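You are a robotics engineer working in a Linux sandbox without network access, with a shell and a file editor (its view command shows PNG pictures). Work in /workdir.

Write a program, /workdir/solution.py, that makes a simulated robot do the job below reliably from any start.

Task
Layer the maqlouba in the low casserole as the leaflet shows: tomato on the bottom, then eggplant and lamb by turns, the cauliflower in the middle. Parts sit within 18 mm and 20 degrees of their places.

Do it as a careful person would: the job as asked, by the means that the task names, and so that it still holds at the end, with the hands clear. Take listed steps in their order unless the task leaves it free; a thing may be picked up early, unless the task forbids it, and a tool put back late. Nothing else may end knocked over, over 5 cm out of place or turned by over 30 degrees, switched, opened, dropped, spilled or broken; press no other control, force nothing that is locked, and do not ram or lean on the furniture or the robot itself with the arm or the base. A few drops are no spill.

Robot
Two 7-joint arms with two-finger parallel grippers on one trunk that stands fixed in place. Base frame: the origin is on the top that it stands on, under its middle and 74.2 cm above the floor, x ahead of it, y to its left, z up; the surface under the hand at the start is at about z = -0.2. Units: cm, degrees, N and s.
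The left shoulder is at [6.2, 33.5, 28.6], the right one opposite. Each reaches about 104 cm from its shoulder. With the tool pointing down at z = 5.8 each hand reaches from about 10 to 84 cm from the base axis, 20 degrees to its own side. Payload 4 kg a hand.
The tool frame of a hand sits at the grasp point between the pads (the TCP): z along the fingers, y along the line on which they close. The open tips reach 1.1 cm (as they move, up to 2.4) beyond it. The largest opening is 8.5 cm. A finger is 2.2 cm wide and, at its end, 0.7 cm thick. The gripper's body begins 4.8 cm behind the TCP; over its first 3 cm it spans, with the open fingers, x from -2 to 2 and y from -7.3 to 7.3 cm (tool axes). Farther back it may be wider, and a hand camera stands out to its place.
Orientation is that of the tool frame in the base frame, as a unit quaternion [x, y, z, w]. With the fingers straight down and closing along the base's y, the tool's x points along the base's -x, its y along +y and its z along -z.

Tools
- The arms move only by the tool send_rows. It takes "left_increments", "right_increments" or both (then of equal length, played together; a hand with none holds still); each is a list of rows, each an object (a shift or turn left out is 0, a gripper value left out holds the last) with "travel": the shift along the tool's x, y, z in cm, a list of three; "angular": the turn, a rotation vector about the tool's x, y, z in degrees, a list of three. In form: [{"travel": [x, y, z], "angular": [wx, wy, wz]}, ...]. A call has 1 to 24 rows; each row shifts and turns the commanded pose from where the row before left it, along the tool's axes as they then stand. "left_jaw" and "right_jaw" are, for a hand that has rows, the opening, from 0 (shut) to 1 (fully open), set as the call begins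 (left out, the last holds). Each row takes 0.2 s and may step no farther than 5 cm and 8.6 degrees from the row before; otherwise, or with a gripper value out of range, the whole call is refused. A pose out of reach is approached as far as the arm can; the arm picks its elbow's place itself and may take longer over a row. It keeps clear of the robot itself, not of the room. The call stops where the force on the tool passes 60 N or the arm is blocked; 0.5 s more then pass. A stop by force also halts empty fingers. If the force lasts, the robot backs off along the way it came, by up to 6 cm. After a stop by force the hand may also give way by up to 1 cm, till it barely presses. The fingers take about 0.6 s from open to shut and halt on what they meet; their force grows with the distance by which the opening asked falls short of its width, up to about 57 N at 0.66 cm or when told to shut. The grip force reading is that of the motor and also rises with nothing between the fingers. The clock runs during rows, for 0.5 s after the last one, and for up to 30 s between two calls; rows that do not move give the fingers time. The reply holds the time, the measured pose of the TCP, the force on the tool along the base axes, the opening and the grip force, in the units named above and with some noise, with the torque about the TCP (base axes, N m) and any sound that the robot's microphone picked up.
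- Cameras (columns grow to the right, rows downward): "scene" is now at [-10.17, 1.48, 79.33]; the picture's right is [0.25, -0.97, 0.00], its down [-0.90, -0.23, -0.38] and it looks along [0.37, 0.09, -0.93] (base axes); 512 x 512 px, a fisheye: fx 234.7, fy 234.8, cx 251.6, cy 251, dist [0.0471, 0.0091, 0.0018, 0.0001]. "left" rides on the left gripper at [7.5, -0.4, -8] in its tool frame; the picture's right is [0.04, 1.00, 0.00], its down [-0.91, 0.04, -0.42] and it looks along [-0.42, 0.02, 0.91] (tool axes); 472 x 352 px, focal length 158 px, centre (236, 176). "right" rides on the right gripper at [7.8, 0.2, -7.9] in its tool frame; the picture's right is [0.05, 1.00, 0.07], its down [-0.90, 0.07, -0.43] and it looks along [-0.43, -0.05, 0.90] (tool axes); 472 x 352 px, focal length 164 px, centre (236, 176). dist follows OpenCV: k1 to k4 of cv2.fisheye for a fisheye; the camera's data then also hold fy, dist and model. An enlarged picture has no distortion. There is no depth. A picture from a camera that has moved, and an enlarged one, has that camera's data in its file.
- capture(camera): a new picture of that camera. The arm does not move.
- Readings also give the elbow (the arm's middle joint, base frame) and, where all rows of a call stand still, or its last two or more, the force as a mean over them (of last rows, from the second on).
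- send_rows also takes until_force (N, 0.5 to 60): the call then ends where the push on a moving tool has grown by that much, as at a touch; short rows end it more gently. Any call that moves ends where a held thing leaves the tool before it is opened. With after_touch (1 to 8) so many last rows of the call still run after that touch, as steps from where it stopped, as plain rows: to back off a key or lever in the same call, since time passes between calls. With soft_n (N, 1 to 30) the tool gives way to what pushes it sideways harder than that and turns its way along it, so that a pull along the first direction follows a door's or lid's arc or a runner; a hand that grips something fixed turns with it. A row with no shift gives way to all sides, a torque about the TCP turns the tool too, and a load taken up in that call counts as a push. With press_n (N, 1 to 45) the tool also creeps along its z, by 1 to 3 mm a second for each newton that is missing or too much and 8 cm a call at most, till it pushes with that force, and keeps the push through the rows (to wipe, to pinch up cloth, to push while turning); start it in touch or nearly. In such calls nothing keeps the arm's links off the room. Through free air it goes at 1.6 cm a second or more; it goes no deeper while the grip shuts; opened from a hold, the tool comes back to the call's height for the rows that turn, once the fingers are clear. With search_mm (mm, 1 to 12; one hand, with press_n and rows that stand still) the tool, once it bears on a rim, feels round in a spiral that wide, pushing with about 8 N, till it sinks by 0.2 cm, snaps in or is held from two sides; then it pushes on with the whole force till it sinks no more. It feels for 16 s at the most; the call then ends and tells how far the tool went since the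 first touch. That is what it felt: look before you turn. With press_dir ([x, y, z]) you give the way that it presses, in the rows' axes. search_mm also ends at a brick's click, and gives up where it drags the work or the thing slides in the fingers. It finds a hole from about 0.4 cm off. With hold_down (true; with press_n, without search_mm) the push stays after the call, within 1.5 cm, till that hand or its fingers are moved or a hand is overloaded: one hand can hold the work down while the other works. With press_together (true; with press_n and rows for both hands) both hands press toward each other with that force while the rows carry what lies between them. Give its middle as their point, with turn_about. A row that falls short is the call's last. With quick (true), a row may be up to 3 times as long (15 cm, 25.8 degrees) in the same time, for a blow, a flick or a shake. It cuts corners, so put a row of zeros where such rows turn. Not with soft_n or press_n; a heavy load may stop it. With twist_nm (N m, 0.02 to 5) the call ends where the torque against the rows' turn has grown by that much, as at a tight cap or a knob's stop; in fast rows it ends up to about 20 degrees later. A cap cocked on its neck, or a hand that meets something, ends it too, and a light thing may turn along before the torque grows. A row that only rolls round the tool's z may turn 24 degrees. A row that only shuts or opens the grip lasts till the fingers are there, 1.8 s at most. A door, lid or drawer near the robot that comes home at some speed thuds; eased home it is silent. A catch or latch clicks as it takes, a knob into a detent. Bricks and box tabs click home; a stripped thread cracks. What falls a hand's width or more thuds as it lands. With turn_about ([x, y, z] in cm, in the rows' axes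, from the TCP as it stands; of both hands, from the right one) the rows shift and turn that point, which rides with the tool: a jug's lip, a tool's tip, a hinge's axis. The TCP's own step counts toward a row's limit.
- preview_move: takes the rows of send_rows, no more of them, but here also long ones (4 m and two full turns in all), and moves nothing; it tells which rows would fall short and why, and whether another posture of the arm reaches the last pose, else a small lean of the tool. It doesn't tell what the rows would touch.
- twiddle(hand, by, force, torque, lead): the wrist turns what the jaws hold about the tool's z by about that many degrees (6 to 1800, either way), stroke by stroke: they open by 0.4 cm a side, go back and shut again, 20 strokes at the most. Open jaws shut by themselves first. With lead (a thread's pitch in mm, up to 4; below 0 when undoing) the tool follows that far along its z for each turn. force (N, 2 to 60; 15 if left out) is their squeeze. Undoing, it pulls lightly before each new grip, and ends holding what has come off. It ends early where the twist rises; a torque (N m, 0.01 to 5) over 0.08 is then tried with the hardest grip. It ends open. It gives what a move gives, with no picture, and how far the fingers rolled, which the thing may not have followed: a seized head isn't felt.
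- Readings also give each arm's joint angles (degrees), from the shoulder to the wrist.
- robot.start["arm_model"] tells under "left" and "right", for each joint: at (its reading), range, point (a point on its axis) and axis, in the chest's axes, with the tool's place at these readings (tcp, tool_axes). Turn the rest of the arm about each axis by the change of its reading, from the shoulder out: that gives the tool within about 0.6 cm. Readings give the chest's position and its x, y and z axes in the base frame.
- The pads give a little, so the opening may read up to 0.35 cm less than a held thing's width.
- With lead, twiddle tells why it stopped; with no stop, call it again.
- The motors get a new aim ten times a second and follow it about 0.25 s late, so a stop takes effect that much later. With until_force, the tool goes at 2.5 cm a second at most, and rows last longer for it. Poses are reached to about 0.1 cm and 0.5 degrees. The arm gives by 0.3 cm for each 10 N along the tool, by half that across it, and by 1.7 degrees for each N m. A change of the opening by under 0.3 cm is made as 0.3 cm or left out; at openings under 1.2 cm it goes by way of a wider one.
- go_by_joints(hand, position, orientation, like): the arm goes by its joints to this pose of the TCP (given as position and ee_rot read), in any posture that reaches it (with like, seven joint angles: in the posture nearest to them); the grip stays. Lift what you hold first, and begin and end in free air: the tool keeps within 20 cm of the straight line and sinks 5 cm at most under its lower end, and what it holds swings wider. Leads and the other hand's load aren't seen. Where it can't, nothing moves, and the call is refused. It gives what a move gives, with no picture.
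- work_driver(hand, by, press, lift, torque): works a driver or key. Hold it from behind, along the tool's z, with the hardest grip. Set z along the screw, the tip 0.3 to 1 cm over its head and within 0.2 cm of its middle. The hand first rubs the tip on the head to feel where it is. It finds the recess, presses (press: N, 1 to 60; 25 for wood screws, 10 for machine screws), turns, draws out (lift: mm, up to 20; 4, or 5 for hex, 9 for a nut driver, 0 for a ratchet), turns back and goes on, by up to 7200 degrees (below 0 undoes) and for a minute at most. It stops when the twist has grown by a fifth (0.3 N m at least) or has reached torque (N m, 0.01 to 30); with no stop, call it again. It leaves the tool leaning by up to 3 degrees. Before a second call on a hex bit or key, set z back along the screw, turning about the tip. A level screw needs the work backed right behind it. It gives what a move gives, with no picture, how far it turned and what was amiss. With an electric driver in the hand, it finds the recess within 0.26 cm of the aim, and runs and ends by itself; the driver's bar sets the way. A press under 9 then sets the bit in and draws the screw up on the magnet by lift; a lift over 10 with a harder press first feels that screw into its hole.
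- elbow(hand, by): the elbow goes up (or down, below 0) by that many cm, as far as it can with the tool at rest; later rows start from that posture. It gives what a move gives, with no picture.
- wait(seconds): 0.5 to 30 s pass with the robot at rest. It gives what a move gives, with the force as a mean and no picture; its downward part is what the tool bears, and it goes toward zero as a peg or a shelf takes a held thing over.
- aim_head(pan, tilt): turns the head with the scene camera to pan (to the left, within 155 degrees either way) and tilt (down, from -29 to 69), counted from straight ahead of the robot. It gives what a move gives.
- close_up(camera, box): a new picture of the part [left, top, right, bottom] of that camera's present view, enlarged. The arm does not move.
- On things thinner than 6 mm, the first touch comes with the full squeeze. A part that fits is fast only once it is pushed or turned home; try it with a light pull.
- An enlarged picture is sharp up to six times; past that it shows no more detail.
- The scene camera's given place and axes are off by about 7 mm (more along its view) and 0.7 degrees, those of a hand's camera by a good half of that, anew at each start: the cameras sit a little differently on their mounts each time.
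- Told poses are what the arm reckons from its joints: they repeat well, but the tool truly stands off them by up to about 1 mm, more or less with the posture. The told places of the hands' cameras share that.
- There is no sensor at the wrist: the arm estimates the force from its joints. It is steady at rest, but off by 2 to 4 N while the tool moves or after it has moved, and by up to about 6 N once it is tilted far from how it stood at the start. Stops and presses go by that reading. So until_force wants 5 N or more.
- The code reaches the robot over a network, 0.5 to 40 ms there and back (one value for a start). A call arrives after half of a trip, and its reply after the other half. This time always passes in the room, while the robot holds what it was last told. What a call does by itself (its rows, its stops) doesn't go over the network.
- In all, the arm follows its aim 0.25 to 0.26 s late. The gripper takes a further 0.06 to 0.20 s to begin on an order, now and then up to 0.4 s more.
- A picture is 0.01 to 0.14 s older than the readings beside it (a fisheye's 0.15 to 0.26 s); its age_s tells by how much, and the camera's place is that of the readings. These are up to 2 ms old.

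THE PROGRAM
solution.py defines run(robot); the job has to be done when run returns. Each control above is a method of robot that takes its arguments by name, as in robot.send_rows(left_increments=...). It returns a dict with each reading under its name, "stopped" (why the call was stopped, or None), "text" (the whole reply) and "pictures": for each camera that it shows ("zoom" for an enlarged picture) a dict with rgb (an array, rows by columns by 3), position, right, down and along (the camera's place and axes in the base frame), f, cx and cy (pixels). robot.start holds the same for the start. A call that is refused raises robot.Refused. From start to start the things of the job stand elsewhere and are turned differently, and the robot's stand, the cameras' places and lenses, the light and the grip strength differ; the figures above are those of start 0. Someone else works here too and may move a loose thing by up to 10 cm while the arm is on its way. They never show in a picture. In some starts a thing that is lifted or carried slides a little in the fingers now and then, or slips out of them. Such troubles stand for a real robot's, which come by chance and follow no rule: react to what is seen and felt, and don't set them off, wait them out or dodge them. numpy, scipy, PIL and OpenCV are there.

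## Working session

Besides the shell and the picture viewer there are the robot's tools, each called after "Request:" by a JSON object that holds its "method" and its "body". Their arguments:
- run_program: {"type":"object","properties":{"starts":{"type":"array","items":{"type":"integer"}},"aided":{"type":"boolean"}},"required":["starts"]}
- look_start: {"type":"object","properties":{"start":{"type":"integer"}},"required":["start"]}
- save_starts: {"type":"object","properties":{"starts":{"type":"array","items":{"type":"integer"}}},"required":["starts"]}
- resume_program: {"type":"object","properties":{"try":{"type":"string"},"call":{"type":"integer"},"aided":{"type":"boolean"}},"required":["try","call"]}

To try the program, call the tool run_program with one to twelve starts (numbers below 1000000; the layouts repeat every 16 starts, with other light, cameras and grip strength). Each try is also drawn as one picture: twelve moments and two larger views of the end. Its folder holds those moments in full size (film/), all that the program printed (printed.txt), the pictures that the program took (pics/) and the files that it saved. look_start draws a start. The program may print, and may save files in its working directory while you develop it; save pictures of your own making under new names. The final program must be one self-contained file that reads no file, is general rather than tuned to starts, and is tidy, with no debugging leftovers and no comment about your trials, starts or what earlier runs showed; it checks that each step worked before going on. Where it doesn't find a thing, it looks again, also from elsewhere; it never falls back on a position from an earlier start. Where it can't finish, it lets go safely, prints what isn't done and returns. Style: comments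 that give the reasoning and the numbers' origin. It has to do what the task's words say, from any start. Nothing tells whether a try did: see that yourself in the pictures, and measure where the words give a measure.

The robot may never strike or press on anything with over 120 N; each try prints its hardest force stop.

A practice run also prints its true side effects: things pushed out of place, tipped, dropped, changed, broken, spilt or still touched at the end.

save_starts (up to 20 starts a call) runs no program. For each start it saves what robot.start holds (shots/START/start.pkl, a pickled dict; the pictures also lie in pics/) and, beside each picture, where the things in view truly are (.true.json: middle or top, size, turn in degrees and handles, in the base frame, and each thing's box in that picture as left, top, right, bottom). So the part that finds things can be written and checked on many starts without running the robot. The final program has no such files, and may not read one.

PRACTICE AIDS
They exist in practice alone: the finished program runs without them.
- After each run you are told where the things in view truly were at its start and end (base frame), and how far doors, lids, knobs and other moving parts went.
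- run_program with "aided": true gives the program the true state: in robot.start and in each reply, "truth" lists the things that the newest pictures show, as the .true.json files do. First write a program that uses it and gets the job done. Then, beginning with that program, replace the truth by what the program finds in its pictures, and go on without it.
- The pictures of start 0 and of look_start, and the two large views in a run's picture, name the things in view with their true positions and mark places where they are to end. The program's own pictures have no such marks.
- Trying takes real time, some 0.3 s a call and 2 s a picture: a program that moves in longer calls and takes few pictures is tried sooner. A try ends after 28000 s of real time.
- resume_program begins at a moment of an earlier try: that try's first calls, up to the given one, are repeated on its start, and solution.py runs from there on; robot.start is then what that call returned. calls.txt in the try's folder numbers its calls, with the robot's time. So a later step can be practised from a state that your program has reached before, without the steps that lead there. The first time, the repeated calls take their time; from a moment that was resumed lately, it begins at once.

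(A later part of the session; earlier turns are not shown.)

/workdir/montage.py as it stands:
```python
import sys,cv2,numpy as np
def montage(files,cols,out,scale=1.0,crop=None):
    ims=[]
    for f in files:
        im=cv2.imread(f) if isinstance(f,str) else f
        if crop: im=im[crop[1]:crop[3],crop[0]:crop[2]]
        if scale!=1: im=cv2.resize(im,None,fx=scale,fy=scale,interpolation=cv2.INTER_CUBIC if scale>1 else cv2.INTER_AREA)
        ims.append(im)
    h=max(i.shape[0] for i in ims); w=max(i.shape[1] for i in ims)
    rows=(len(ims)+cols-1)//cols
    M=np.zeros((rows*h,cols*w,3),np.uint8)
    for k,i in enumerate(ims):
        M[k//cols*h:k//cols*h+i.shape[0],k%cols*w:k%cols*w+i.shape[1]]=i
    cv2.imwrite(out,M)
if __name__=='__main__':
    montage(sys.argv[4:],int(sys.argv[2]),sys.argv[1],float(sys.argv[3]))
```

Request:
{"method": "run_program", "body": {"starts": [0], "aided": true}}

```text
start 0: the program crashed; ended at 6 s after 3 calls; force stops 0; side effects: none; picture: runs/002_start0/film.png
truly, at the start (base frame, cm): low casserole middle [34.5, -5.5, 4.0], turned -87.0 degrees; tomato slice middle [59.4, -31.8, 0.4], turned -49.0 degrees; tomato slice middle [21.8, -42.0, 1.5], turned 49.0 degrees; tomato slice middle [40.8, -44.1, 1.5], turned -97.0 degrees; tomato slice middle [10.0, 2.0, 0.4], turned -76.0 degrees; tomato slice middle [28.9, -27.7, 1.5], turned 124.0 degrees; tomato slice middle [41.2, -32.0, 1.5], turned 76.0 degrees; tomato slice middle [20.5, -28.2, 1.5], turned -12.0 degrees; eggplant slice middle [16.3, 30.4, 0.5], turned 168.0 degrees; lamb chunk middle [18.8, 15.4, 2.6], turned -10.0 degrees; eggplant slice middle [34.3, 21.8, 1.8], turned -114.0 degrees; lamb chunk middle [24.5, 17.6, 2.6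], turned -149.0 degrees; eggplant slice middle [43.8, 31.8, 1.7], turned -156.0 degrees; lamb chunk middle [29.2, 34.1, 1.4], turned -47.0 degrees; cauliflower floret middle [41.8, 14.8, 2.7], turned 30.0 degrees; leaflet middle [61.4, -4.2, 13.0], turned -87.0 degrees
truly, at the end (base frame, cm): low casserole middle [34.5, -5.5, 4.0], turned -87.0 degrees; tomato slice middle [59.4, -31.8, 0.4], turned -49.0 degrees; tomato slice middle [21.8, -42.0, 1.5], turned 49.0 degrees; tomato slice middle [40.8, -44.1, 1.5], turned -97.0 degrees; tomato slice middle [10.0, 2.0, 0.4], turned -76.0 degrees; tomato slice middle [28.9, -27.7, 1.5], turned 124.0 degrees; tomato slice middle [41.2, -32.0, 1.5], turned 76.0 degrees; tomato slice middle [20.5, -28.2, 1.5], turned -12.0 degrees; eggplant slice middle [16.3, 30.4, 0.5], turned 168.0 degrees; lamb chunk middle [18.8, 15.4, 2.6], turned -10.0 degrees; eggplant slice middle [34.3, 21.8, 1.8], turned -114.0 degrees; lamb chunk middle [24.5, 17.6, 2.6], turned -149.0 degrees; eggplant slice middle [43.8, 31.8, 1.7], turned -156.0 degrees; lamb chunk middle [29.2, 34.1, 1.4], turned -47.0 degrees; cauliflower floret middle [41.8, 14.8, 2.7], turned 30.0 degrees; white cutting board middle [32.0, -38.5, 0.3], turned -91.0 degrees
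.0]}, {'name': 'tomato slice', 'centre': [21.8, -42.0, 1.5], 'size': [5.5, 5.5, 1.2], 'yaw': 49.0, 'tilt': 0, 'foot_top_z': [0.9, 2.1]}, {'name': 'tomato slice', 'centre': [40.8, -44.1, 1.5], 'size': [5.5, 5.5, 1.2], 'yaw': -97.0, 'tilt': 0, 'foot_top_z': [0.9, 2.1]}, {'name': 'tomato slice', 'centre': [10.0, 2.0, 0.4], 'size': [5.5, 5.5, 1.2], 'yaw': -76.0, 'tilt': 0, 'foot_top_z': [-0.2, 1.0]}, {'name': 'tomato slice', 'centre': [28.9, -27.7, 1.5], 'size': [5.5, 5.5, 1.2], 'yaw': 124.0, 'tilt': 0, 'foot_top_z': [0.9, 2.1]}, {'name': 'tomato slice', 'centre': [41.2, -32.0, 1.5], 'size': [5.5, 5.5, 1.2], 'yaw': 76.0, 'tilt': 0, 'foot_top_z': [0.9, 2.1]}, {'name': 'tomato slice', 'centre': [20.5, -28.2, 1.5], 'size': [5.5, 5.5, 1.2], 'yaw': -12.0, 'tilt': 0, 'foot_top_z': [0.9, 2.1]}, {'name': 'eggplant slice', 'centre': [16.3, 30.4, 0.5], 'size': [5.9, 5.9, 1.5], 'yaw': 168.0, 'tilt': 0, 'foot_top_z': [-0.2, 1.3]}, {'name': 'lamb chunk', 'centre': [18.8, 15.4, 2.6], 'size': [4.9, 3.9, 3.2], 'yaw': -10.0, 'tilt': 0, 'foot_top_z': [1.0, 4.2]}, {'name': 'eggplant slice', 'centre': [34.3, 21.8, 1.8], 'size': [5.9, 5.9, 1.5], 'yaw': -114.0, 'tilt': 0, 'foot_top_z': [1.0, 2.6]}, {'name': 'lamb chunk', 'centre': [24.5, 17.6, 2.6], 'size': [4.9, 3.9, 3.2], 'yaw': -149.0, 'tilt': 0, 'foot_top_z': [1.0, 4.2]}, {'name': 'eggplant slice', 'centre': [43.8, 31.8, 1.7], 'size': [5.9, 5.9, 1.5], 'yaw': -156.0, 'tilt': 25, 'foot_top_z': [-0.5, 4.0]}, {'name': 'lamb chunk', 'centre': [29.2, 34.1, 1.4], 'size': [4.9, 3.9, 3.2], 'yaw': -47.0, 'tilt': 0, 'foot_top_z': [-0.2, 3.0]}, {'name': 'cauliflower floret', 'centre': [41.8, 14.8, 2.7], 'size': [4.3, 4.3, 3.3], 'yaw': 30.0, 'tilt': 0, 'foot_top_z': [1.0, 4.4]}, {'name': 'white cutting board', 'centre': [32.0, -38.5, 0.3], 'size': [25.2,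 26.6, 1.1], 'yaw': -91.0, 'tilt': 0, 'foot_top_z': [-0.2, 0.9]}]
Traceback (most recent call last):
  File "solution.py", line 23, in run
    L=[t for t in r['truth']['things'] if t['name']=='leaflet'][0] if isinstance(r['truth'],dict) else [t for t in r['truth'] if t['name']=='leaflet'][0]
                                                                                                       ~~~~~~~~~~~~~~~~~~~~~~~~~~~~~~~~~~~~~~~~~~~~~~~^^^
IndexError: list index out of range
```

Request:
{"method": "look_start", "body": {"start": 10}}

```text
time: 0.0
left_position: [37.38, -4.25, 26.42]
left_ee_rot: [0.0, 1.0, 0.0, 0.0]
left_wrist_force: [0.0, 0.0, 0.0]
left_wrist_torque: [0.0, 0.0, 0.0]
left_gripper_width: 8.52
left_finger_force: 0.0
left_joint angles: [42.5, 26.8, -11.5, 80.1, 5.4, 73.6, 125.7]
left_elbow: [20.29, 20.71, 66.2]
right_position: [44.05, -46.41, 31.95]
right_ee_rot: [0.0, 1.0, 0.0, 0.0]
right_wrist_force: [0.0, 0.0, 0.0]
right_wrist_torque: [0.0, 0.0, 0.0]
right_gripper_width: 8.52
right_finger_force: 0.0
right_joint angles: [23.1, 18.1, 58.3, 90.4, -15.5, 80.2, -143.4]
right_elbow: [18.8, -28.51, 68.42]
chest position: [0.02, -0.01, 28.58]
chest axes: [[1.0, -0.0001, 0.0], [0.0001, 1.0, 0.0], [0.0, 0.0, 1.0]]
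head pan, tilt: [-15.9, 68.8]
pictures: runs/003_start10/pics/000_scene.png, runs/003_start10/pics/000_right.png, runs/003_start10/pics/000_left.png
```

View /workdir/runs/002_start0/film.png

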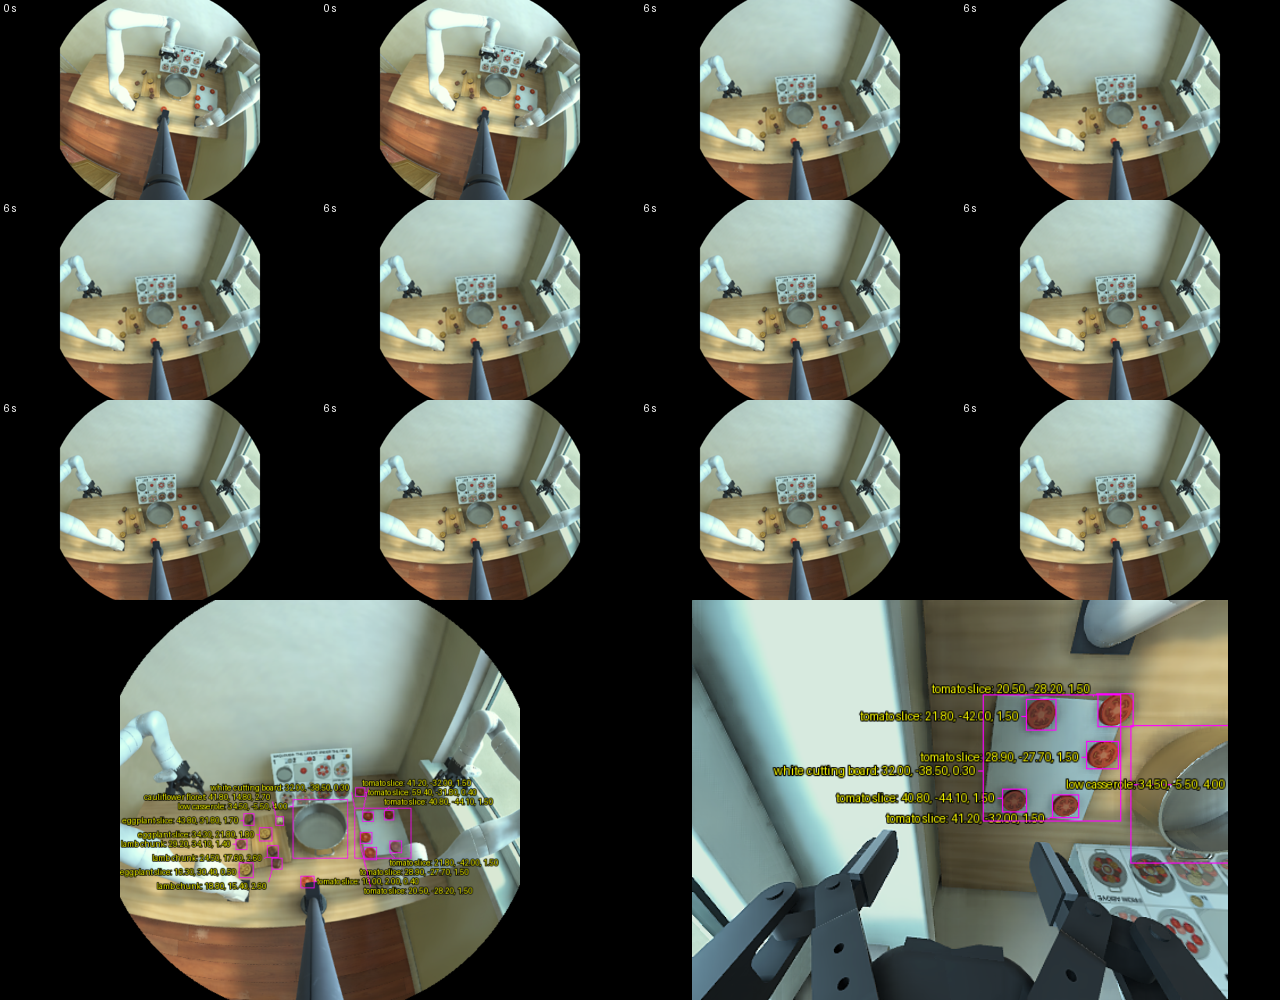

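View /workdir/runs/003_start10/pics/000_scene.png

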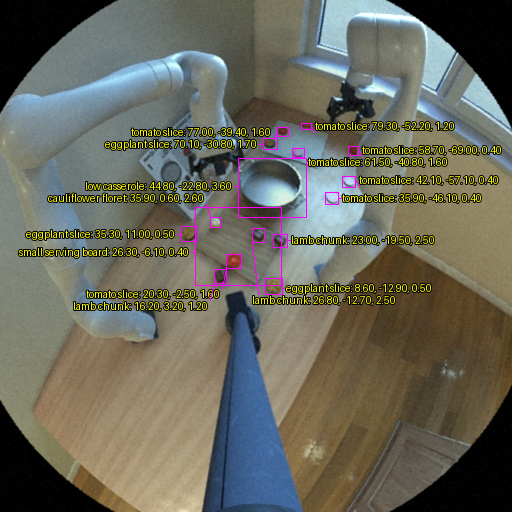

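```bash
cd /workdir; ls -R runs/002_start0; cat runs/002_start0/calls.txt; cut -c1-400 runs/002_start0/printed.txt; sed -i "s/^    L=.*/    L={'centre':[61.4,-4.2,13]}/" solution.py; sed -i "/print(r.get('truth'))/d;/print(s.get('truth'))/d" solution.py
```

```text
runs/002_start0:
calls.txt
film
film.png
pics
printed.txt
solution.py

runs/002_start0/film:
00_0s.png
01_0s.png
02_6s.png
03_6s.png
04_6s.png
05_6s.png
06_6s.png
07_6s.png
08_6s.png
09_6s.png
10_6s.png
11_6s.png

runs/002_start0/pics:
000_left.json
000_left.png
000_right.json
000_right.png
000_scene.json
000_scene.png
004_scene.json
004_scene.png
1 4.3 s send_rows
2 5.5 s aim_head
3 5.6 s capture
[{'name': 'low casserole', 'centre': [34.5, -5.5, 4.0], 'size': [24.7, 31.7, 8.4], 'yaw': -87.0, 'tilt': 0, 'foot_top_z': [-0.2, 8.2]}, {'name': 'tomato slice', 'centre': [59.4, -31.8, 0.4], 'size': [5.5, 5.5, 1.2], 'yaw': -49.0, 'tilt': 0, 'foot_top_z': [-0.2, 1.0]}, {'name': 'tomato slice', 'centre': [21.8, -42.0, 1.5], 'size': [5.5, 5.5, 1.2], 'yaw': 49.0, 'tilt': 0, 'foot_top_z': [0.9, 2.1]}, 
time: 4.3
left_position: [34.91, 45.08, 34.94]
left_ee_rot: [0.0, 1.0, -0.002, 0.002]
left_wrist_force: [-1.2, 0.2, 0.1]
left_wrist_torque: [0.06, -0.31, -0.04]
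left_gripper_width: 8.53
left_finger_force: 0.0
left_joint angles: [-93.9, 23.2, -97.4, 96.8, 22.8, 86.4, 174.4]
left_elbow: [3.7, 48.9, 67.5]
right_position: [29.93, -54.96, 34.94]
right_ee_rot: [0.001, 1.0, 0.002, 0.002]
right_wrist_force: [0.9, 1.6, 0.4]
right_wrist_torque: [-0.14, 0.27, -0.06]
right_gripper_width: 8.53
right_finger_force: 0.1
right_joint angles: [-98.9, 45.3, -113.7, 95.3, 41.6, 102.4, 168.0]
right_elbow: [0.01, -61.88, 58.6]
left joints allow a turn about the tool's z of: [40.0, -360.0]
right joints allow a turn about the tool's z of: [360.0, -20.0]
chest position: [0.01, 0.02, 28.59]
chest axes: [[1.0, 0.0, 0.0], [0.0, 1.0, 0.0], [0.0, 0.0, 1.0]]
head pan, tilt: [14.3, 67.9]
dict_keys(['stopped', 'text', 'time', 'left_position', 'left_ee_rot', 'left_wrist_force', 'left_wrist_torque', 'left_gripper_width', 'left_finger_force', 'left_joint angles', 'left_elbow', 'right_position', 'right_ee_rot', 'right_wrist_force', 'right_wrist_torque', 'right_gripper_width', 'right_finger_force', 'right_joint angles', 'right_elbow', "left joints allow a turn about the tool's z of", "r
time: 5.5
left_position: [34.9, 45.04, 34.91]
left_ee_rot: [0.0, 1.0, 0.0, 0.0]
left_wrist_force: [-0.5, 0.0, -1.3]
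left_wrist_torque: [0.09, -0.22, -0.04]
left_gripper_width: 8.53
left_finger_force: 0.1
left_joint angles: [-93.7, 23.0, -97.2, 96.9, 22.8, 86.5, 174.4]
left_elbow: [3.7, 48.7, 67.6]
right_position: [29.94, -54.93, 34.98]
right_ee_rot: [0.0, 1.0, 0.0, 0.0]
right_wrist_force: [2.4, 0.8, 0.0]
right_wrist_torque: [0.0, 0.47, -0.06]
right_gripper_width: 8.53
right_finger_force: 0.0
right_joint angles: [-98.8, 45.1, -113.6, 95.3, 41.7, 102.5, 167.9]
right_elbow: [0.1, -61.81, 58.68]
chest position: [0.01, 0.02, 28.59]
chest axes: [[1.0, 0.0, 0.0], [0.0, 1.0, 0.0], [0.0, 0.0, 1.0]]
head pan, tilt: [-4.9, 50.0] dict_keys([])
[{'name': 'low casserole', 'centre': [34.5, -5.5, 4.0], 'size': [24.7, 31.7, 8.4], 'yaw': -87.0, 'tilt': 0, 'foot_top_z': [-0.2, 8.2]}, {'name': 'tomato slice', 'centre': [59.4, -31.8, 0.4], 'size': [5.5, 5.5, 1.2], 'yaw': -49.0, 'tilt': 0, 'foot_top_z': [-0.2, 1.0]}, {'name': 'tomato slice', 'centre': [21.8, -42.0, 1.5], 'size': [5.5, 5.5, 1.2], 'yaw': 49.0, 'tilt': 0, 'foot_top_z': [0.9, 2.1]}, 
Traceback (most recent call last):
  File "solution.py", line 23, in run
    L=[t for t in r['truth']['things'] if t['name']=='leaflet'][0] if isinstance(r['truth'],dict) else [t for t in r['truth'] if t['name']=='leaflet'][0]
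                                                                                                       ~~~~~~~~~~~~~~~~~~~~~~~~~~~~~~~~~~~~~~~~~~~~~~~^^^
IndexError: list index out of range
```

Request:
{"method": "run_program", "body": {"starts": [0], "aided": true}}

```text
start 0: the program ran to its end; ended at 6 s after 8 calls; force stops 0; side effects: none; picture: runs/004_start0/film.png
truly, at the start (base frame, cm): low casserole middle [34.5, -5.5, 4.0], turned -87.0 degrees; tomato slice middle [59.4, -31.8, 0.4], turned -49.0 degrees; tomato slice middle [21.8, -42.0, 1.5], turned 49.0 degrees; tomato slice middle [40.8, -44.1, 1.5], turned -97.0 degrees; tomato slice middle [10.0, 2.0, 0.4], turned -76.0 degrees; tomato slice middle [28.9, -27.7, 1.5], turned 124.0 degrees; tomato slice middle [41.2, -32.0, 1.5], turned 76.0 degrees; tomato slice middle [20.5, -28.2, 1.5], turned -12.0 degrees; eggplant slice middle [16.3, 30.4, 0.5], turned 168.0 degrees; lamb chunk middle [18.8, 15.4, 2.6], turned -10.0 degrees; eggplant slice middle [34.3, 21.8, 1.8], turned -114.0 degrees; lamb chunk middle [24.5, 17.6, 2.6], turned -149.0 degrees; eggplant slice middle [43.8, 31.8, 1.7], turned -156.0 degrees; lamb chunk middle [29.2, 34.1, 1.4], turned -47.0 degrees; cauliflower floret middle [41.8, 14.8, 2.7], turned 30.0 degrees; leaflet middle [61.4, -4.2, 13.0], turned -87.0 degrees
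truly, at the end (base frame, cm): low casserole middle [34.5, -5.5, 4.0], turned -87.0 degrees; tomato slice middle [59.4, -31.8, 0.4], turned -49.0 degrees; tomato slice middle [21.8, -42.0, 1.5], turned 49.0 degrees; tomato slice middle [40.8, -44.1, 1.5], turned -97.0 degrees; tomato slice middle [10.0, 2.0, 0.4], turned -76.0 degrees; tomato slice middle [28.9, -27.7, 1.5], turned 124.0 degrees; tomato slice middle [41.2, -32.0, 1.5], turned 76.0 degrees; tomato slice middle [20.5, -28.2, 1.5], turned -12.0 degrees; eggplant slice middle [16.3, 30.4, 0.5], turned 168.0 degrees; lamb chunk middle [18.8, 15.4, 2.6], turned -10.0 degrees; eggplant slice middle [34.3, 21.8, 1.8], turned -114.0 degrees; lamb chunk middle [24.5, 17.6, 2.6], turned -149.0 degrees; eggplant slice middle [43.8, 31.8, 1.7], turned -156.0 degrees; lamb chunk middle [29.2, 34.1, 1.4], turned -47.0 degrees; cauliflower floret middle [41.8, 14.8, 2.7], turned 30.0 degrees; white cutting board middle [32.0, -38.5, 0.3], turned -91.0 degrees
'left_wrist_torque', 'left_gripper_width', 'left_finger_force', 'left_joint angles', 'left_elbow', 'right_position', 'right_ee_rot', 'right_wrist_force', 'right_wrist_torque', 'right_gripper_width', 'right_finger_force', 'right_joint angles', 'right_elbow', "left joints allow a turn about the tool's z of", "right joints allow a turn about the tool's z of", 'chest position', 'chest axes', 'head pan, tilt', 'truth', 'pictures']) dict_keys([])
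time: 5.5
left_position: [34.9, 45.04, 34.91]
left_ee_rot: [0.0, 1.0, 0.0, 0.0]
left_wrist_force: [-0.5, 0.0, -1.3]
left_wrist_torque: [0.09, -0.22, -0.04]
left_gripper_width: 8.53
left_finger_force: 0.1
left_joint angles: [-93.7, 23.0, -97.2, 96.9, 22.8, 86.5, 174.4]
left_elbow: [3.7, 48.7, 67.6]
right_position: [29.94, -54.93, 34.98]
right_ee_rot: [0.0, 1.0, 0.0, 0.0]
right_wrist_force: [2.4, 0.8, 0.0]
right_wrist_torque: [0.0, 0.47, -0.06]
right_gripper_width: 8.53
right_finger_force: 0.0
right_joint angles: [-98.8, 45.1, -113.6, 95.3, 41.7, 102.5, 167.9]
right_elbow: [0.1, -61.81, 58.68]
chest position: [0.01, 0.02, 28.59]
chest axes: [[1.0, 0.0, 0.0], [0.0, 1.0, 0.0], [0.0, 0.0, 1.0]]
head pan, tilt: [-4.9, 50.0] dict_keys([])
3.92 times; it has an f, cx and cy of its own {'position': array([-7.81, -0.71, 81.56]), 'right': array([-0.0859, -0.9963,  0.    ]), 'down': array([-0.7636,  0.0658, -0.6423]), 'along': array([ 0.6399, -0.0552, -0.7665]), 'f': 919.1, 'cx': 284.2, 'cy': 348.7, 'age_s': 0.174, 'rgb': (512, 512, 3)}
{'position': array([-7.81, -0.71, 81.56]), 'right': array([-0.0859, -0.9963,  0.    ]), 'down': array([-0.7636,  0.0659, -0.6423]), 'along': array([ 0.6399, -0.0552, -0.7665]), 'f': 1906.3, 'cx': 548.8, 'cy': 609.6, 'age_s': 0.171, 'rgb': (512, 512, 3)}
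{'position': array([-7.81, -0.71, 81.56]), 'right': array([-0.0859, -0.9963,  0.    ]), 'down': array([-0.7636,  0.0659, -0.6423]), 'along': array([ 0.6399, -0.0552, -0.7665]), 'f': 1910.0, 'cx': 544.0, 'cy': 272.4, 'age_s': 0.167, 'rgb': (512, 512, 3)}
{'position': array([-7.81, -0.71, 81.56]), 'right': array([-0.0859, -0.9963,  0.    ]), 'down': array([-0.7636,  0.0659, -0.6423]), 'along': array([ 0.6399, -0.0552, -0.7664]), 'f': 1910.0, 'cx': 74.4, 'cy': 607.9, 'age_s': 0.164, 'rgb': (512, 512, 3)}
{'position': array([-7.81, -0.71, 81.56]), 'right': array([-0.0859, -0.9963,  0.    ]), 'down': array([-0.7636,  0.0659, -0.6423]), 'along': array([ 0.6399, -0.0552, -0.7664]), 'f': 1910.0, 'cx': 78.3, 'cy': 272.4, 'age_s': 0.161, 'rgb': (512, 512, 3)}
```

```bash
cd /workdir; ls runs/004_start0/pics; python3 -c "
from montage import *
import glob
f=sorted(glob.glob('runs/004_start0/pics/*zoom*.png'))
montage([f[1],f[3],f[2],f[4]],2,'v/a.png',1.9)
montage([f[0]],1,'v/b.png',2)
"
```

```text
000_left.json
000_left.png
000_right.json
000_right.png
000_scene.json
000_scene.png
004_scene.json
004_scene.png
005_zoom.json
005_zoom.png
006_zoom.json
006_zoom.png
007_zoom.json
007_zoom.png
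008_zoom.json
008_zoom.png
009_zoom.json
009_zoom.png
```

View /workdir/v/a.png

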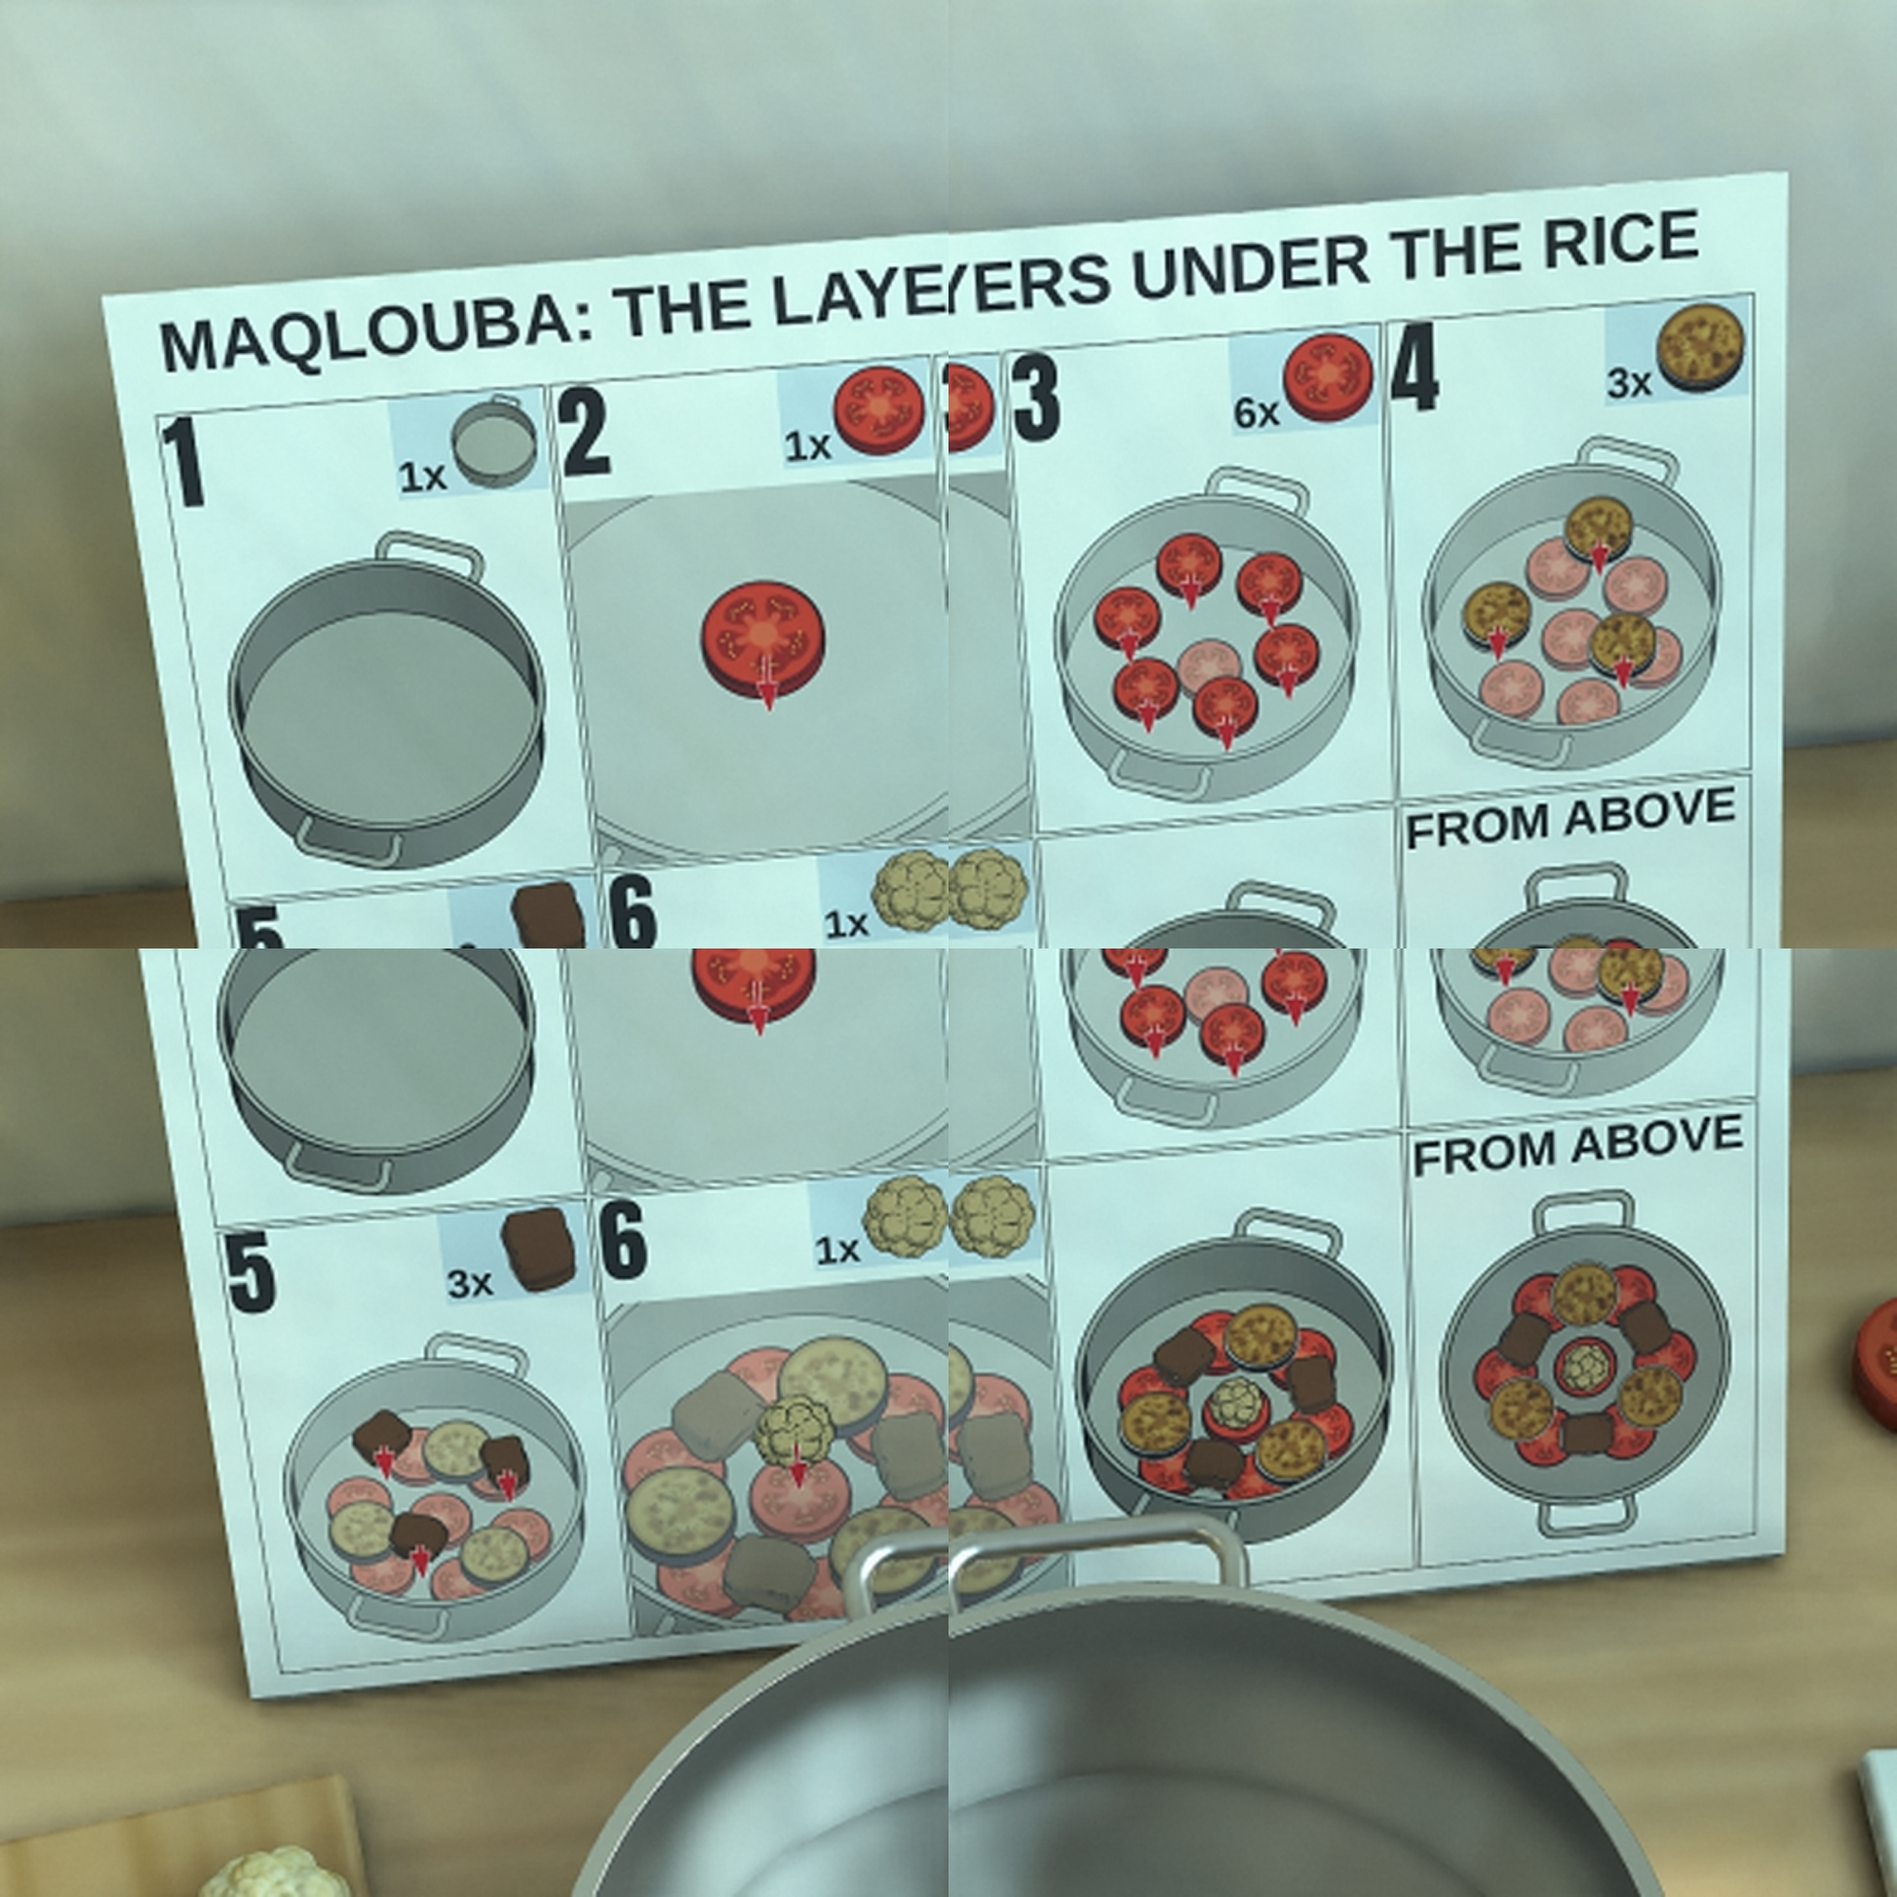

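Request:
{"method": "save_starts", "body": {"starts": [16,21,26,32,37,42,1005,500010]}}

```text
shots/16: start.pkl, pics/000_scene.true.json, pics/000_right.true.json, pics/000_left.true.json
shots/21: start.pkl, pics/000_scene.true.json, pics/000_right.true.json, pics/000_left.true.json
shots/26: start.pkl, pics/000_scene.true.json, pics/000_right.true.json, pics/000_left.true.json
shots/32: start.pkl, pics/000_scene.true.json, pics/000_right.true.json, pics/000_left.true.json
shots/37: start.pkl, pics/000_scene.true.json, pics/000_right.true.json, pics/000_left.true.json
shots/42: start.pkl, pics/000_scene.true.json, pics/000_right.true.json, pics/000_left.true.json
shots/1005: start.pkl, pics/000_scene.true.json, pics/000_right.true.json, pics/000_left.true.json
shots/500010: start.pkl, pics/000_scene.true.json, pics/000_right.true.json, pics/000_left.true.json
```

```bash
cd /workdir; pip list 2>/dev/null | head -40; free -g; which gcc g++; python3 -c "
import json,pickle
for i in [16,21,26,37,500010]:
    d=pickle.load(open(f'shots/{i}/start.pkl','rb'))
    print('--',i,d['left_position'],d['right_position'],d['head pan, tilt'])
    for t in json.load(open(f'shots/{i}/pics/000_scene.true.json'))['things']:
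        print('  ',t['name'][:4],t['centre'],t['size'],t['yaw'],t['tilt'],end=';')
    print()
for i in range(16):
    d=pickle.load(open(f'shots/{i}/start.pkl','rb'))
    print(i,d['left_joint angles'],d['right_joint angles'],d['right_elbow'],d['arm_model']['left']['point'][0],d['arm_model']['right']['point'][0], d['chest position'])
from montage import *
montage([f'shots/{i}/pics/000_scene.png' for i in [16, 21, 26, 32, 37, 42, 1005, 500010]],4,'v/a.png',1)
"
```

```text
               total        used        free      shared  buff/cache   available
Mem:               3           0           3           0           0           3
Swap:              0           0           0
-- 16 [44.37, 11.95, 27.22] [46.56, -35.59, 28.46] [-0.4, 43.9]
   low  [34.5, -5.5, 4.0] [24.7, 31.7, 8.4] -87.0 0;   toma [59.4, -31.8, 0.4] [5.5, 5.5, 1.2] -49.0 0;   toma [21.8, -42.0, 1.5] [5.5, 5.5, 1.2] 49.0 0;   toma [40.8, -44.1, 1.5] [5.5, 5.5, 1.2] -97.0 0;   toma [10.0, 2.0, 0.4] [5.5, 5.5, 1.2] -76.0 0;   toma [28.9, -27.7, 1.5] [5.5, 5.5, 1.2] 124.0 0;   toma [41.2, -32.0, 1.5] [5.5, 5.5, 1.2] 76.0 0;   toma [20.5, -28.2, 1.5] [5.5, 5.5, 1.2] -12.0 0;   eggp [16.3, 30.4, 0.5] [5.9, 5.9, 1.5] 168.0 0;   lamb [18.8, 15.4, 2.6] [4.9, 3.9, 3.2] -10.0 0;   eggp [34.3, 21.8, 1.8] [5.9, 5.9, 1.5] -114.0 0;   lamb [24.5, 17.6, 2.6] [4.9, 3.9, 3.2] -149.0 0;   eggp [43.8, 31.8, 1.7] [5.9, 5.9, 1.5] -156.0 25;   lamb [29.2, 34.1, 1.4] [4.9, 3.9, 3.2] -47.0 0;   caul [41.8, 14.8, 2.7] [4.3, 4.3, 3.3] 30.0 0;   leaf [61.4, -4.2, 13.0] [42.0, 19.3, 26.5] -87.0 0;
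-- 21 [44.43, 11.84, 27.65] [49.78, -21.82, 26.88] [-2.3, 61.0]
   low  [34.6, -5.0, 3.8] [24.7, 31.9, 8.5] -94.0 0;   toma [26.2, 28.6, 1.4] [5.5, 5.5, 1.2] -148.0 0;   toma [20.1, -34.7, 1.4] [5.5, 5.5, 1.2] -147.0 0;   toma [11.3, -23.0, 0.2] [5.5, 5.5, 1.2] 35.0 0;   toma [27.0, -37.6, 1.4] [5.5, 5.5, 1.2] -76.0 0;   toma [45.8, -34.3, 1.0] [5.5, 5.5, 1.2] 119.0 17;   toma [27.8, -46.6, 1.4] [5.5, 5.5, 1.2] 21.0 0;   eggp [36.6, 26.6, 1.5] [5.9, 5.9, 1.5] -72.0 0;   lamb [44.4, 17.9, 2.4] [4.9, 3.9, 3.2] 58.0 0;   eggp [34.5, -26.4, 1.6] [5.9, 5.9, 1.5] 92.0 0;   lamb [14.5, 6.8, 1.2] [4.9, 3.9, 3.2] 15.0 0;   eggp [38.5, 34.3, 0.4] [5.9, 5.9, 1.5] 118.0 0;   lamb [52.0, 32.0, 1.4] [4.9, 3.9, 3.2] -29.0 80;   caul [37.8, 13.4, 2.4] [4.4, 4.3, 3.3] -13.0 0;   leaf [61.3, -8.3, 12.9] [42.0, 19.3, 26.5] -96.0 0;   smal [36.1, 20.2, 0.2] [19.7, 27.6, 1.2] -95.0 0;
-- 26 [53.64, -8.36, 30.13] [41.27, -63.45, 28.08] [-9.1, 53.8]
   low  [44.8, -22.8, 3.6] [22.2, 28.6, 7.6] -58.0 0;   toma [35.9, -46.1, 0.4] [5.0, 5.0, 1.1] -22.0 0;   toma [42.1, -57.1, 0.4] [5.0, 5.0, 1.1] 78.0 0;   toma [58.7, -69.0, 0.4] [5.0, 5.0, 1.1] -9.0 0;   toma [79.3, -52.2, 1.2] [5.0, 5.0, 1.1] 77.0 22;   toma [61.5, -40.8, 1.6] [5.0, 5.0, 1.1] -126.0 0;   toma [20.3, -2.5, 1.6] [5.0, 5.0, 1.1] -149.0 0;   toma [77.0, -39.4, 1.6] [5.0, 5.0, 1.1] 172.0 0;   eggp [8.6, -12.9, 0.5] [5.3, 5.3, 1.4] -122.0 0;   lamb [23.0, -19.5, 2.5] [4.4, 3.5, 2.9] 41.0 0;   eggp [70.1, -30.8, 1.7] [5.3, 5.3, 1.4] -80.0 0;   lamb [26.8, -12.7, 2.5] [4.4, 3.5, 2.9] 38.0 0;   eggp [35.3, 11.0, 0.5] [5.3, 5.3, 1.4] 162.0 0;   lamb [16.2, 3.2, 1.2] [4.4, 3.5, 2.9] -175.0 0;   caul [35.9, 0.6, 2.6] [3.9, 3.9, 3.0] -97.0 0;   leaf [62.4, 0.5, 13.1] [42.0, 19.3, 26.5] -45.0 0;
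-- 37 [43.57, 14.65, 34.87] [49.03, -23.47, 29.9] [-35.3, 68.8]
   low  [34.6, -5.0, 3.8] [24.7, 31.9, 8.5] -94.0 0;   toma [26.2, 28.6, 1.4] [5.5, 5.5, 1.2] -148.0 0;   toma [20.1, -34.7, 1.4] [5.5, 5.5, 1.2] -147.0 0;   toma [11.3, -23.0, 0.2] [5.5, 5.5, 1.2] 35.0 0;   toma [27.0, -37.6, 1.4] [5.5, 5.5, 1.2] -76.0 0;   toma [45.8, -34.3, 1.0] [5.5, 5.5, 1.2] 119.0 17;   toma [27.8, -46.6, 1.4] [5.5, 5.5, 1.2] 21.0 0;   eggp [36.6, 26.6, 1.5] [5.9, 5.9, 1.5] -72.0 0;   lamb [44.4, 17.9, 2.4] [4.9, 3.9, 3.2] 58.0 0;   eggp [34.5, -26.4, 1.6] [5.9, 5.9, 1.5] 92.0 0;   lamb [14.5, 6.8, 1.2] [4.9, 3.9, 3.2] 15.0 0;   eggp [38.5, 34.3, 0.4] [5.9, 5.9, 1.5] 118.0 0;   lamb [52.0, 32.1, 1.4] [4.9, 3.9, 3.2] -28.0 80;   caul [37.8, 13.4, 2.4] [4.4, 4.3, 3.3] -13.0 0;   leaf [61.3, -8.3, 12.9] [42.0, 19.3, 26.5] -96.0 0;   smal [36.1, 20.2, 0.2] [19.7, 27.6, 1.2] -95.0 0;
-- 500010 [53.47, -9.48, 27.07] [47.93, -52.53, 28.89] [-9.5, 56.6]
   low  [44.8, -22.8, 3.6] [22.2, 28.6, 7.6] -58.0 0;   toma [35.9, -46.1, 0.4] [5.0, 5.0, 1.1] -22.0 0;   toma [42.1, -57.1, 0.4] [5.0, 5.0, 1.1] 78.0 0;   toma [58.7, -69.0, 0.4] [5.0, 5.0, 1.1] -9.0 0;   toma [79.3, -52.2, 1.2] [5.0, 5.0, 1.1] 77.0 22;   toma [61.5, -40.8, 1.6] [5.0, 5.0, 1.1] -126.0 0;   toma [20.3, -2.5, 1.6] [5.0, 5.0, 1.1] -149.0 0;   toma [77.0, -39.4, 1.6] [5.0, 5.0, 1.1] 172.0 0;   eggp [8.6, -12.9, 0.5] [5.3, 5.3, 1.4] -122.0 0;   lamb [23.0, -19.5, 2.5] [4.4, 3.5, 2.9] 41.0 0;   eggp [70.1, -30.8, 1.7] [5.3, 5.3, 1.4] -80.0 0;   lamb [26.8, -12.7, 2.5] [4.4, 3.5, 2.9] 38.0 0;   eggp [35.3, 11.0, 0.5] [5.3, 5.3, 1.4] 162.0 0;   lamb [16.2, 3.2, 1.2] [4.4, 3.5, 2.9] -175.0 0;   caul [35.9, 0.6, 2.6] [3.9, 3.9, 3.0] -97.0 0;   leaf [62.4, 0.5, 13.1] [42.0, 19.3, 26.5] -45.0 0;
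0 [16.3, 25.7, -23.7, 86.3, 10.7, 70.3, 138.5] [-45.0, 39.8, -83.8, 98.0, 40.2, 79.8, 134.5] [23.9, -52.5, 61.31] [6.0, 33.0, -12.83] [6.0, -33.0, -12.83] [0.01, 0.02, 28.59]
1 [51.0, 24.5, 1.7, 68.6, -0.7, 86.9, 130.6] [-22.7, 24.8, 20.2, 83.3, -8.7, 73.4, -136.4] [22.2, -40.42, 66.69] [6.0, 33.0, -12.83] [6.0, -33.0, -12.83] [-0.01, -0.02, 28.59]
2 [26.0, 12.9, -16.8, 86.4, 3.7, 81.3, 137.1] [33.1, 32.9, 65.6, 83.2, -29.9, 82.9, -147.4] [26.01, -20.99, 63.6] [6.0, 33.0, -12.83] [6.0, -33.0, -12.83] [-0.02, -0.0, 28.59]
3 [12.0, 12.2, -32.1, 87.0, 6.6, 82.6, 135.6] [-30.1, 30.1, -67.4, 82.3, 27.6, 85.7, 143.6] [23.3, -44.12, 65.29] [6.0, 33.0, -12.83] [6.0, -33.0, -12.83] [0.01, -0.01, 28.58]
4 [47.0, 38.0, 1.0, 60.0, -0.6, 82.0, 133.9] [-26.4, 20.1, 16.9, 87.5, -6.0, 73.2, -136.0] [18.91, -40.0, 68.0] [6.0, 33.0, -12.83] [6.0, -33.0, -12.83] [-0.01, 0.0, 28.58]
5 [-2.5, 14.6, -33.6, 83.8, 8.0, 84.1, 148.9] [-8.4, 15.2, -40.7, 85.8, 9.9, 82.6, 147.4] [16.41, -35.2, 69.29] [6.0, 33.0, -12.83] [6.0, -33.0, -12.83] [-0.0, 0.01, 28.57]
6 [5.6, 19.7, -32.6, 79.2, 10.5, 84.1, 142.3] [-29.5, 36.8, -59.3, 82.3, 31.7, 78.7, 149.2] [27.09, -45.88, 62.6] [6.0, 33.0, -12.83] [6.0, -33.0, -12.83] [-0.0, 0.01, 28.58]
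7 [50.3, 24.6, 3.5, 84.3, -1.5, 71.1, 133.4] [40.4, 23.0, 77.8, 93.3, -22.7, 82.2, -140.4] [19.59, -22.71, 67.11] [6.0, 33.0, -12.83] [6.0, -33.0, -12.83] [0.01, -0.01, 28.58]
8 [11.6, 24.2, -30.2, 81.0, 12.1, 78.1, 137.8] [-26.4, 32.0, -64.0, 85.2, 28.9, 80.7, 141.1] [25.1, -43.51, 64.61] [6.0, 33.0, -12.83] [6.0, -33.0, -12.83] [0.01, -0.0, 28.58]
9 [36.5, 49.2, -13.5, 35.6, 10.2, 95.9, 135.7] [-20.2, 25.1, 22.5, 82.2, -9.7, 74.5, -136.7] [22.83, -39.79, 66.6] [6.0, 33.0, -12.83] [6.0, -33.0, -12.83] [0.02, -0.01, 28.59]
10 [42.5, 26.8, -11.5, 80.1, 5.4, 73.6, 125.7] [23.1, 18.1, 58.3, 90.4, -15.5, 80.2, -143.4] [18.8, -28.51, 68.42] [6.0, 33.0, -12.83] [6.0, -33.0, -12.83] [0.02, -0.01, 28.58]
11 [47.1, 38.4, 0.8, 60.9, -0.5, 80.7, 133.6] [-57.5, 8.7, 17.0, 106.7, -2.8, 65.0, -104.5] [9.09, -38.79, 70.1] [6.0, 33.0, -12.83] [6.0, -33.0, -12.83] [-0.0, -0.01, 28.58]
12 [24.7, 12.0, -17.7, 84.6, 3.7, 84.0, 137.6] [-40.7, 31.0, -78.0, 85.0, 30.3, 88.0, 143.5] [21.4, -47.58, 64.99] [6.0, 33.0, -12.83] [6.0, -33.0, -12.83] [0.0, 0.0, 28.59]
13 [45.9, 37.0, 0.4, 45.5, -0.2, 97.5, 134.5] [-17.0, 18.3, 24.1, 85.3, -7.5, 77.9, -138.4] [18.71, -37.51, 68.4] [6.0, 33.0, -12.83] [6.0, -33.0, -12.83] [-0.02, 0.0, 28.59]
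14 [-2.6, 21.3, -39.4, 92.4, 14.1, 71.4, 140.6] [-37.5, 38.8, -79.0, 92.7, 38.5, 81.1, 134.2] [25.9, -49.6, 61.79] [6.0, 33.0, -12.83] [6.0, -33.0, -12.83] [-0.01, -0.0, 28.59]
15 [11.7, 16.3, 31.4, 86.4, -8.5, 79.7, -159.8] [44.7, 20.7, -1.9, 80.8, 0.7, 78.5, 133.3] [16.9, -22.91, 67.89] [6.0, 33.0, -12.83] [6.0, -33.0, -12.83] [-0.0, 0.01, 28.6]which: no gcc in (/usr/local/sbin:/usr/local/bin:/usr/sbin:/usr/bin:/sbin:/bin)
which: no g++ in (/usr/local/sbin:/usr/local/bin:/usr/sbin:/usr/bin:/sbin:/bin)
```

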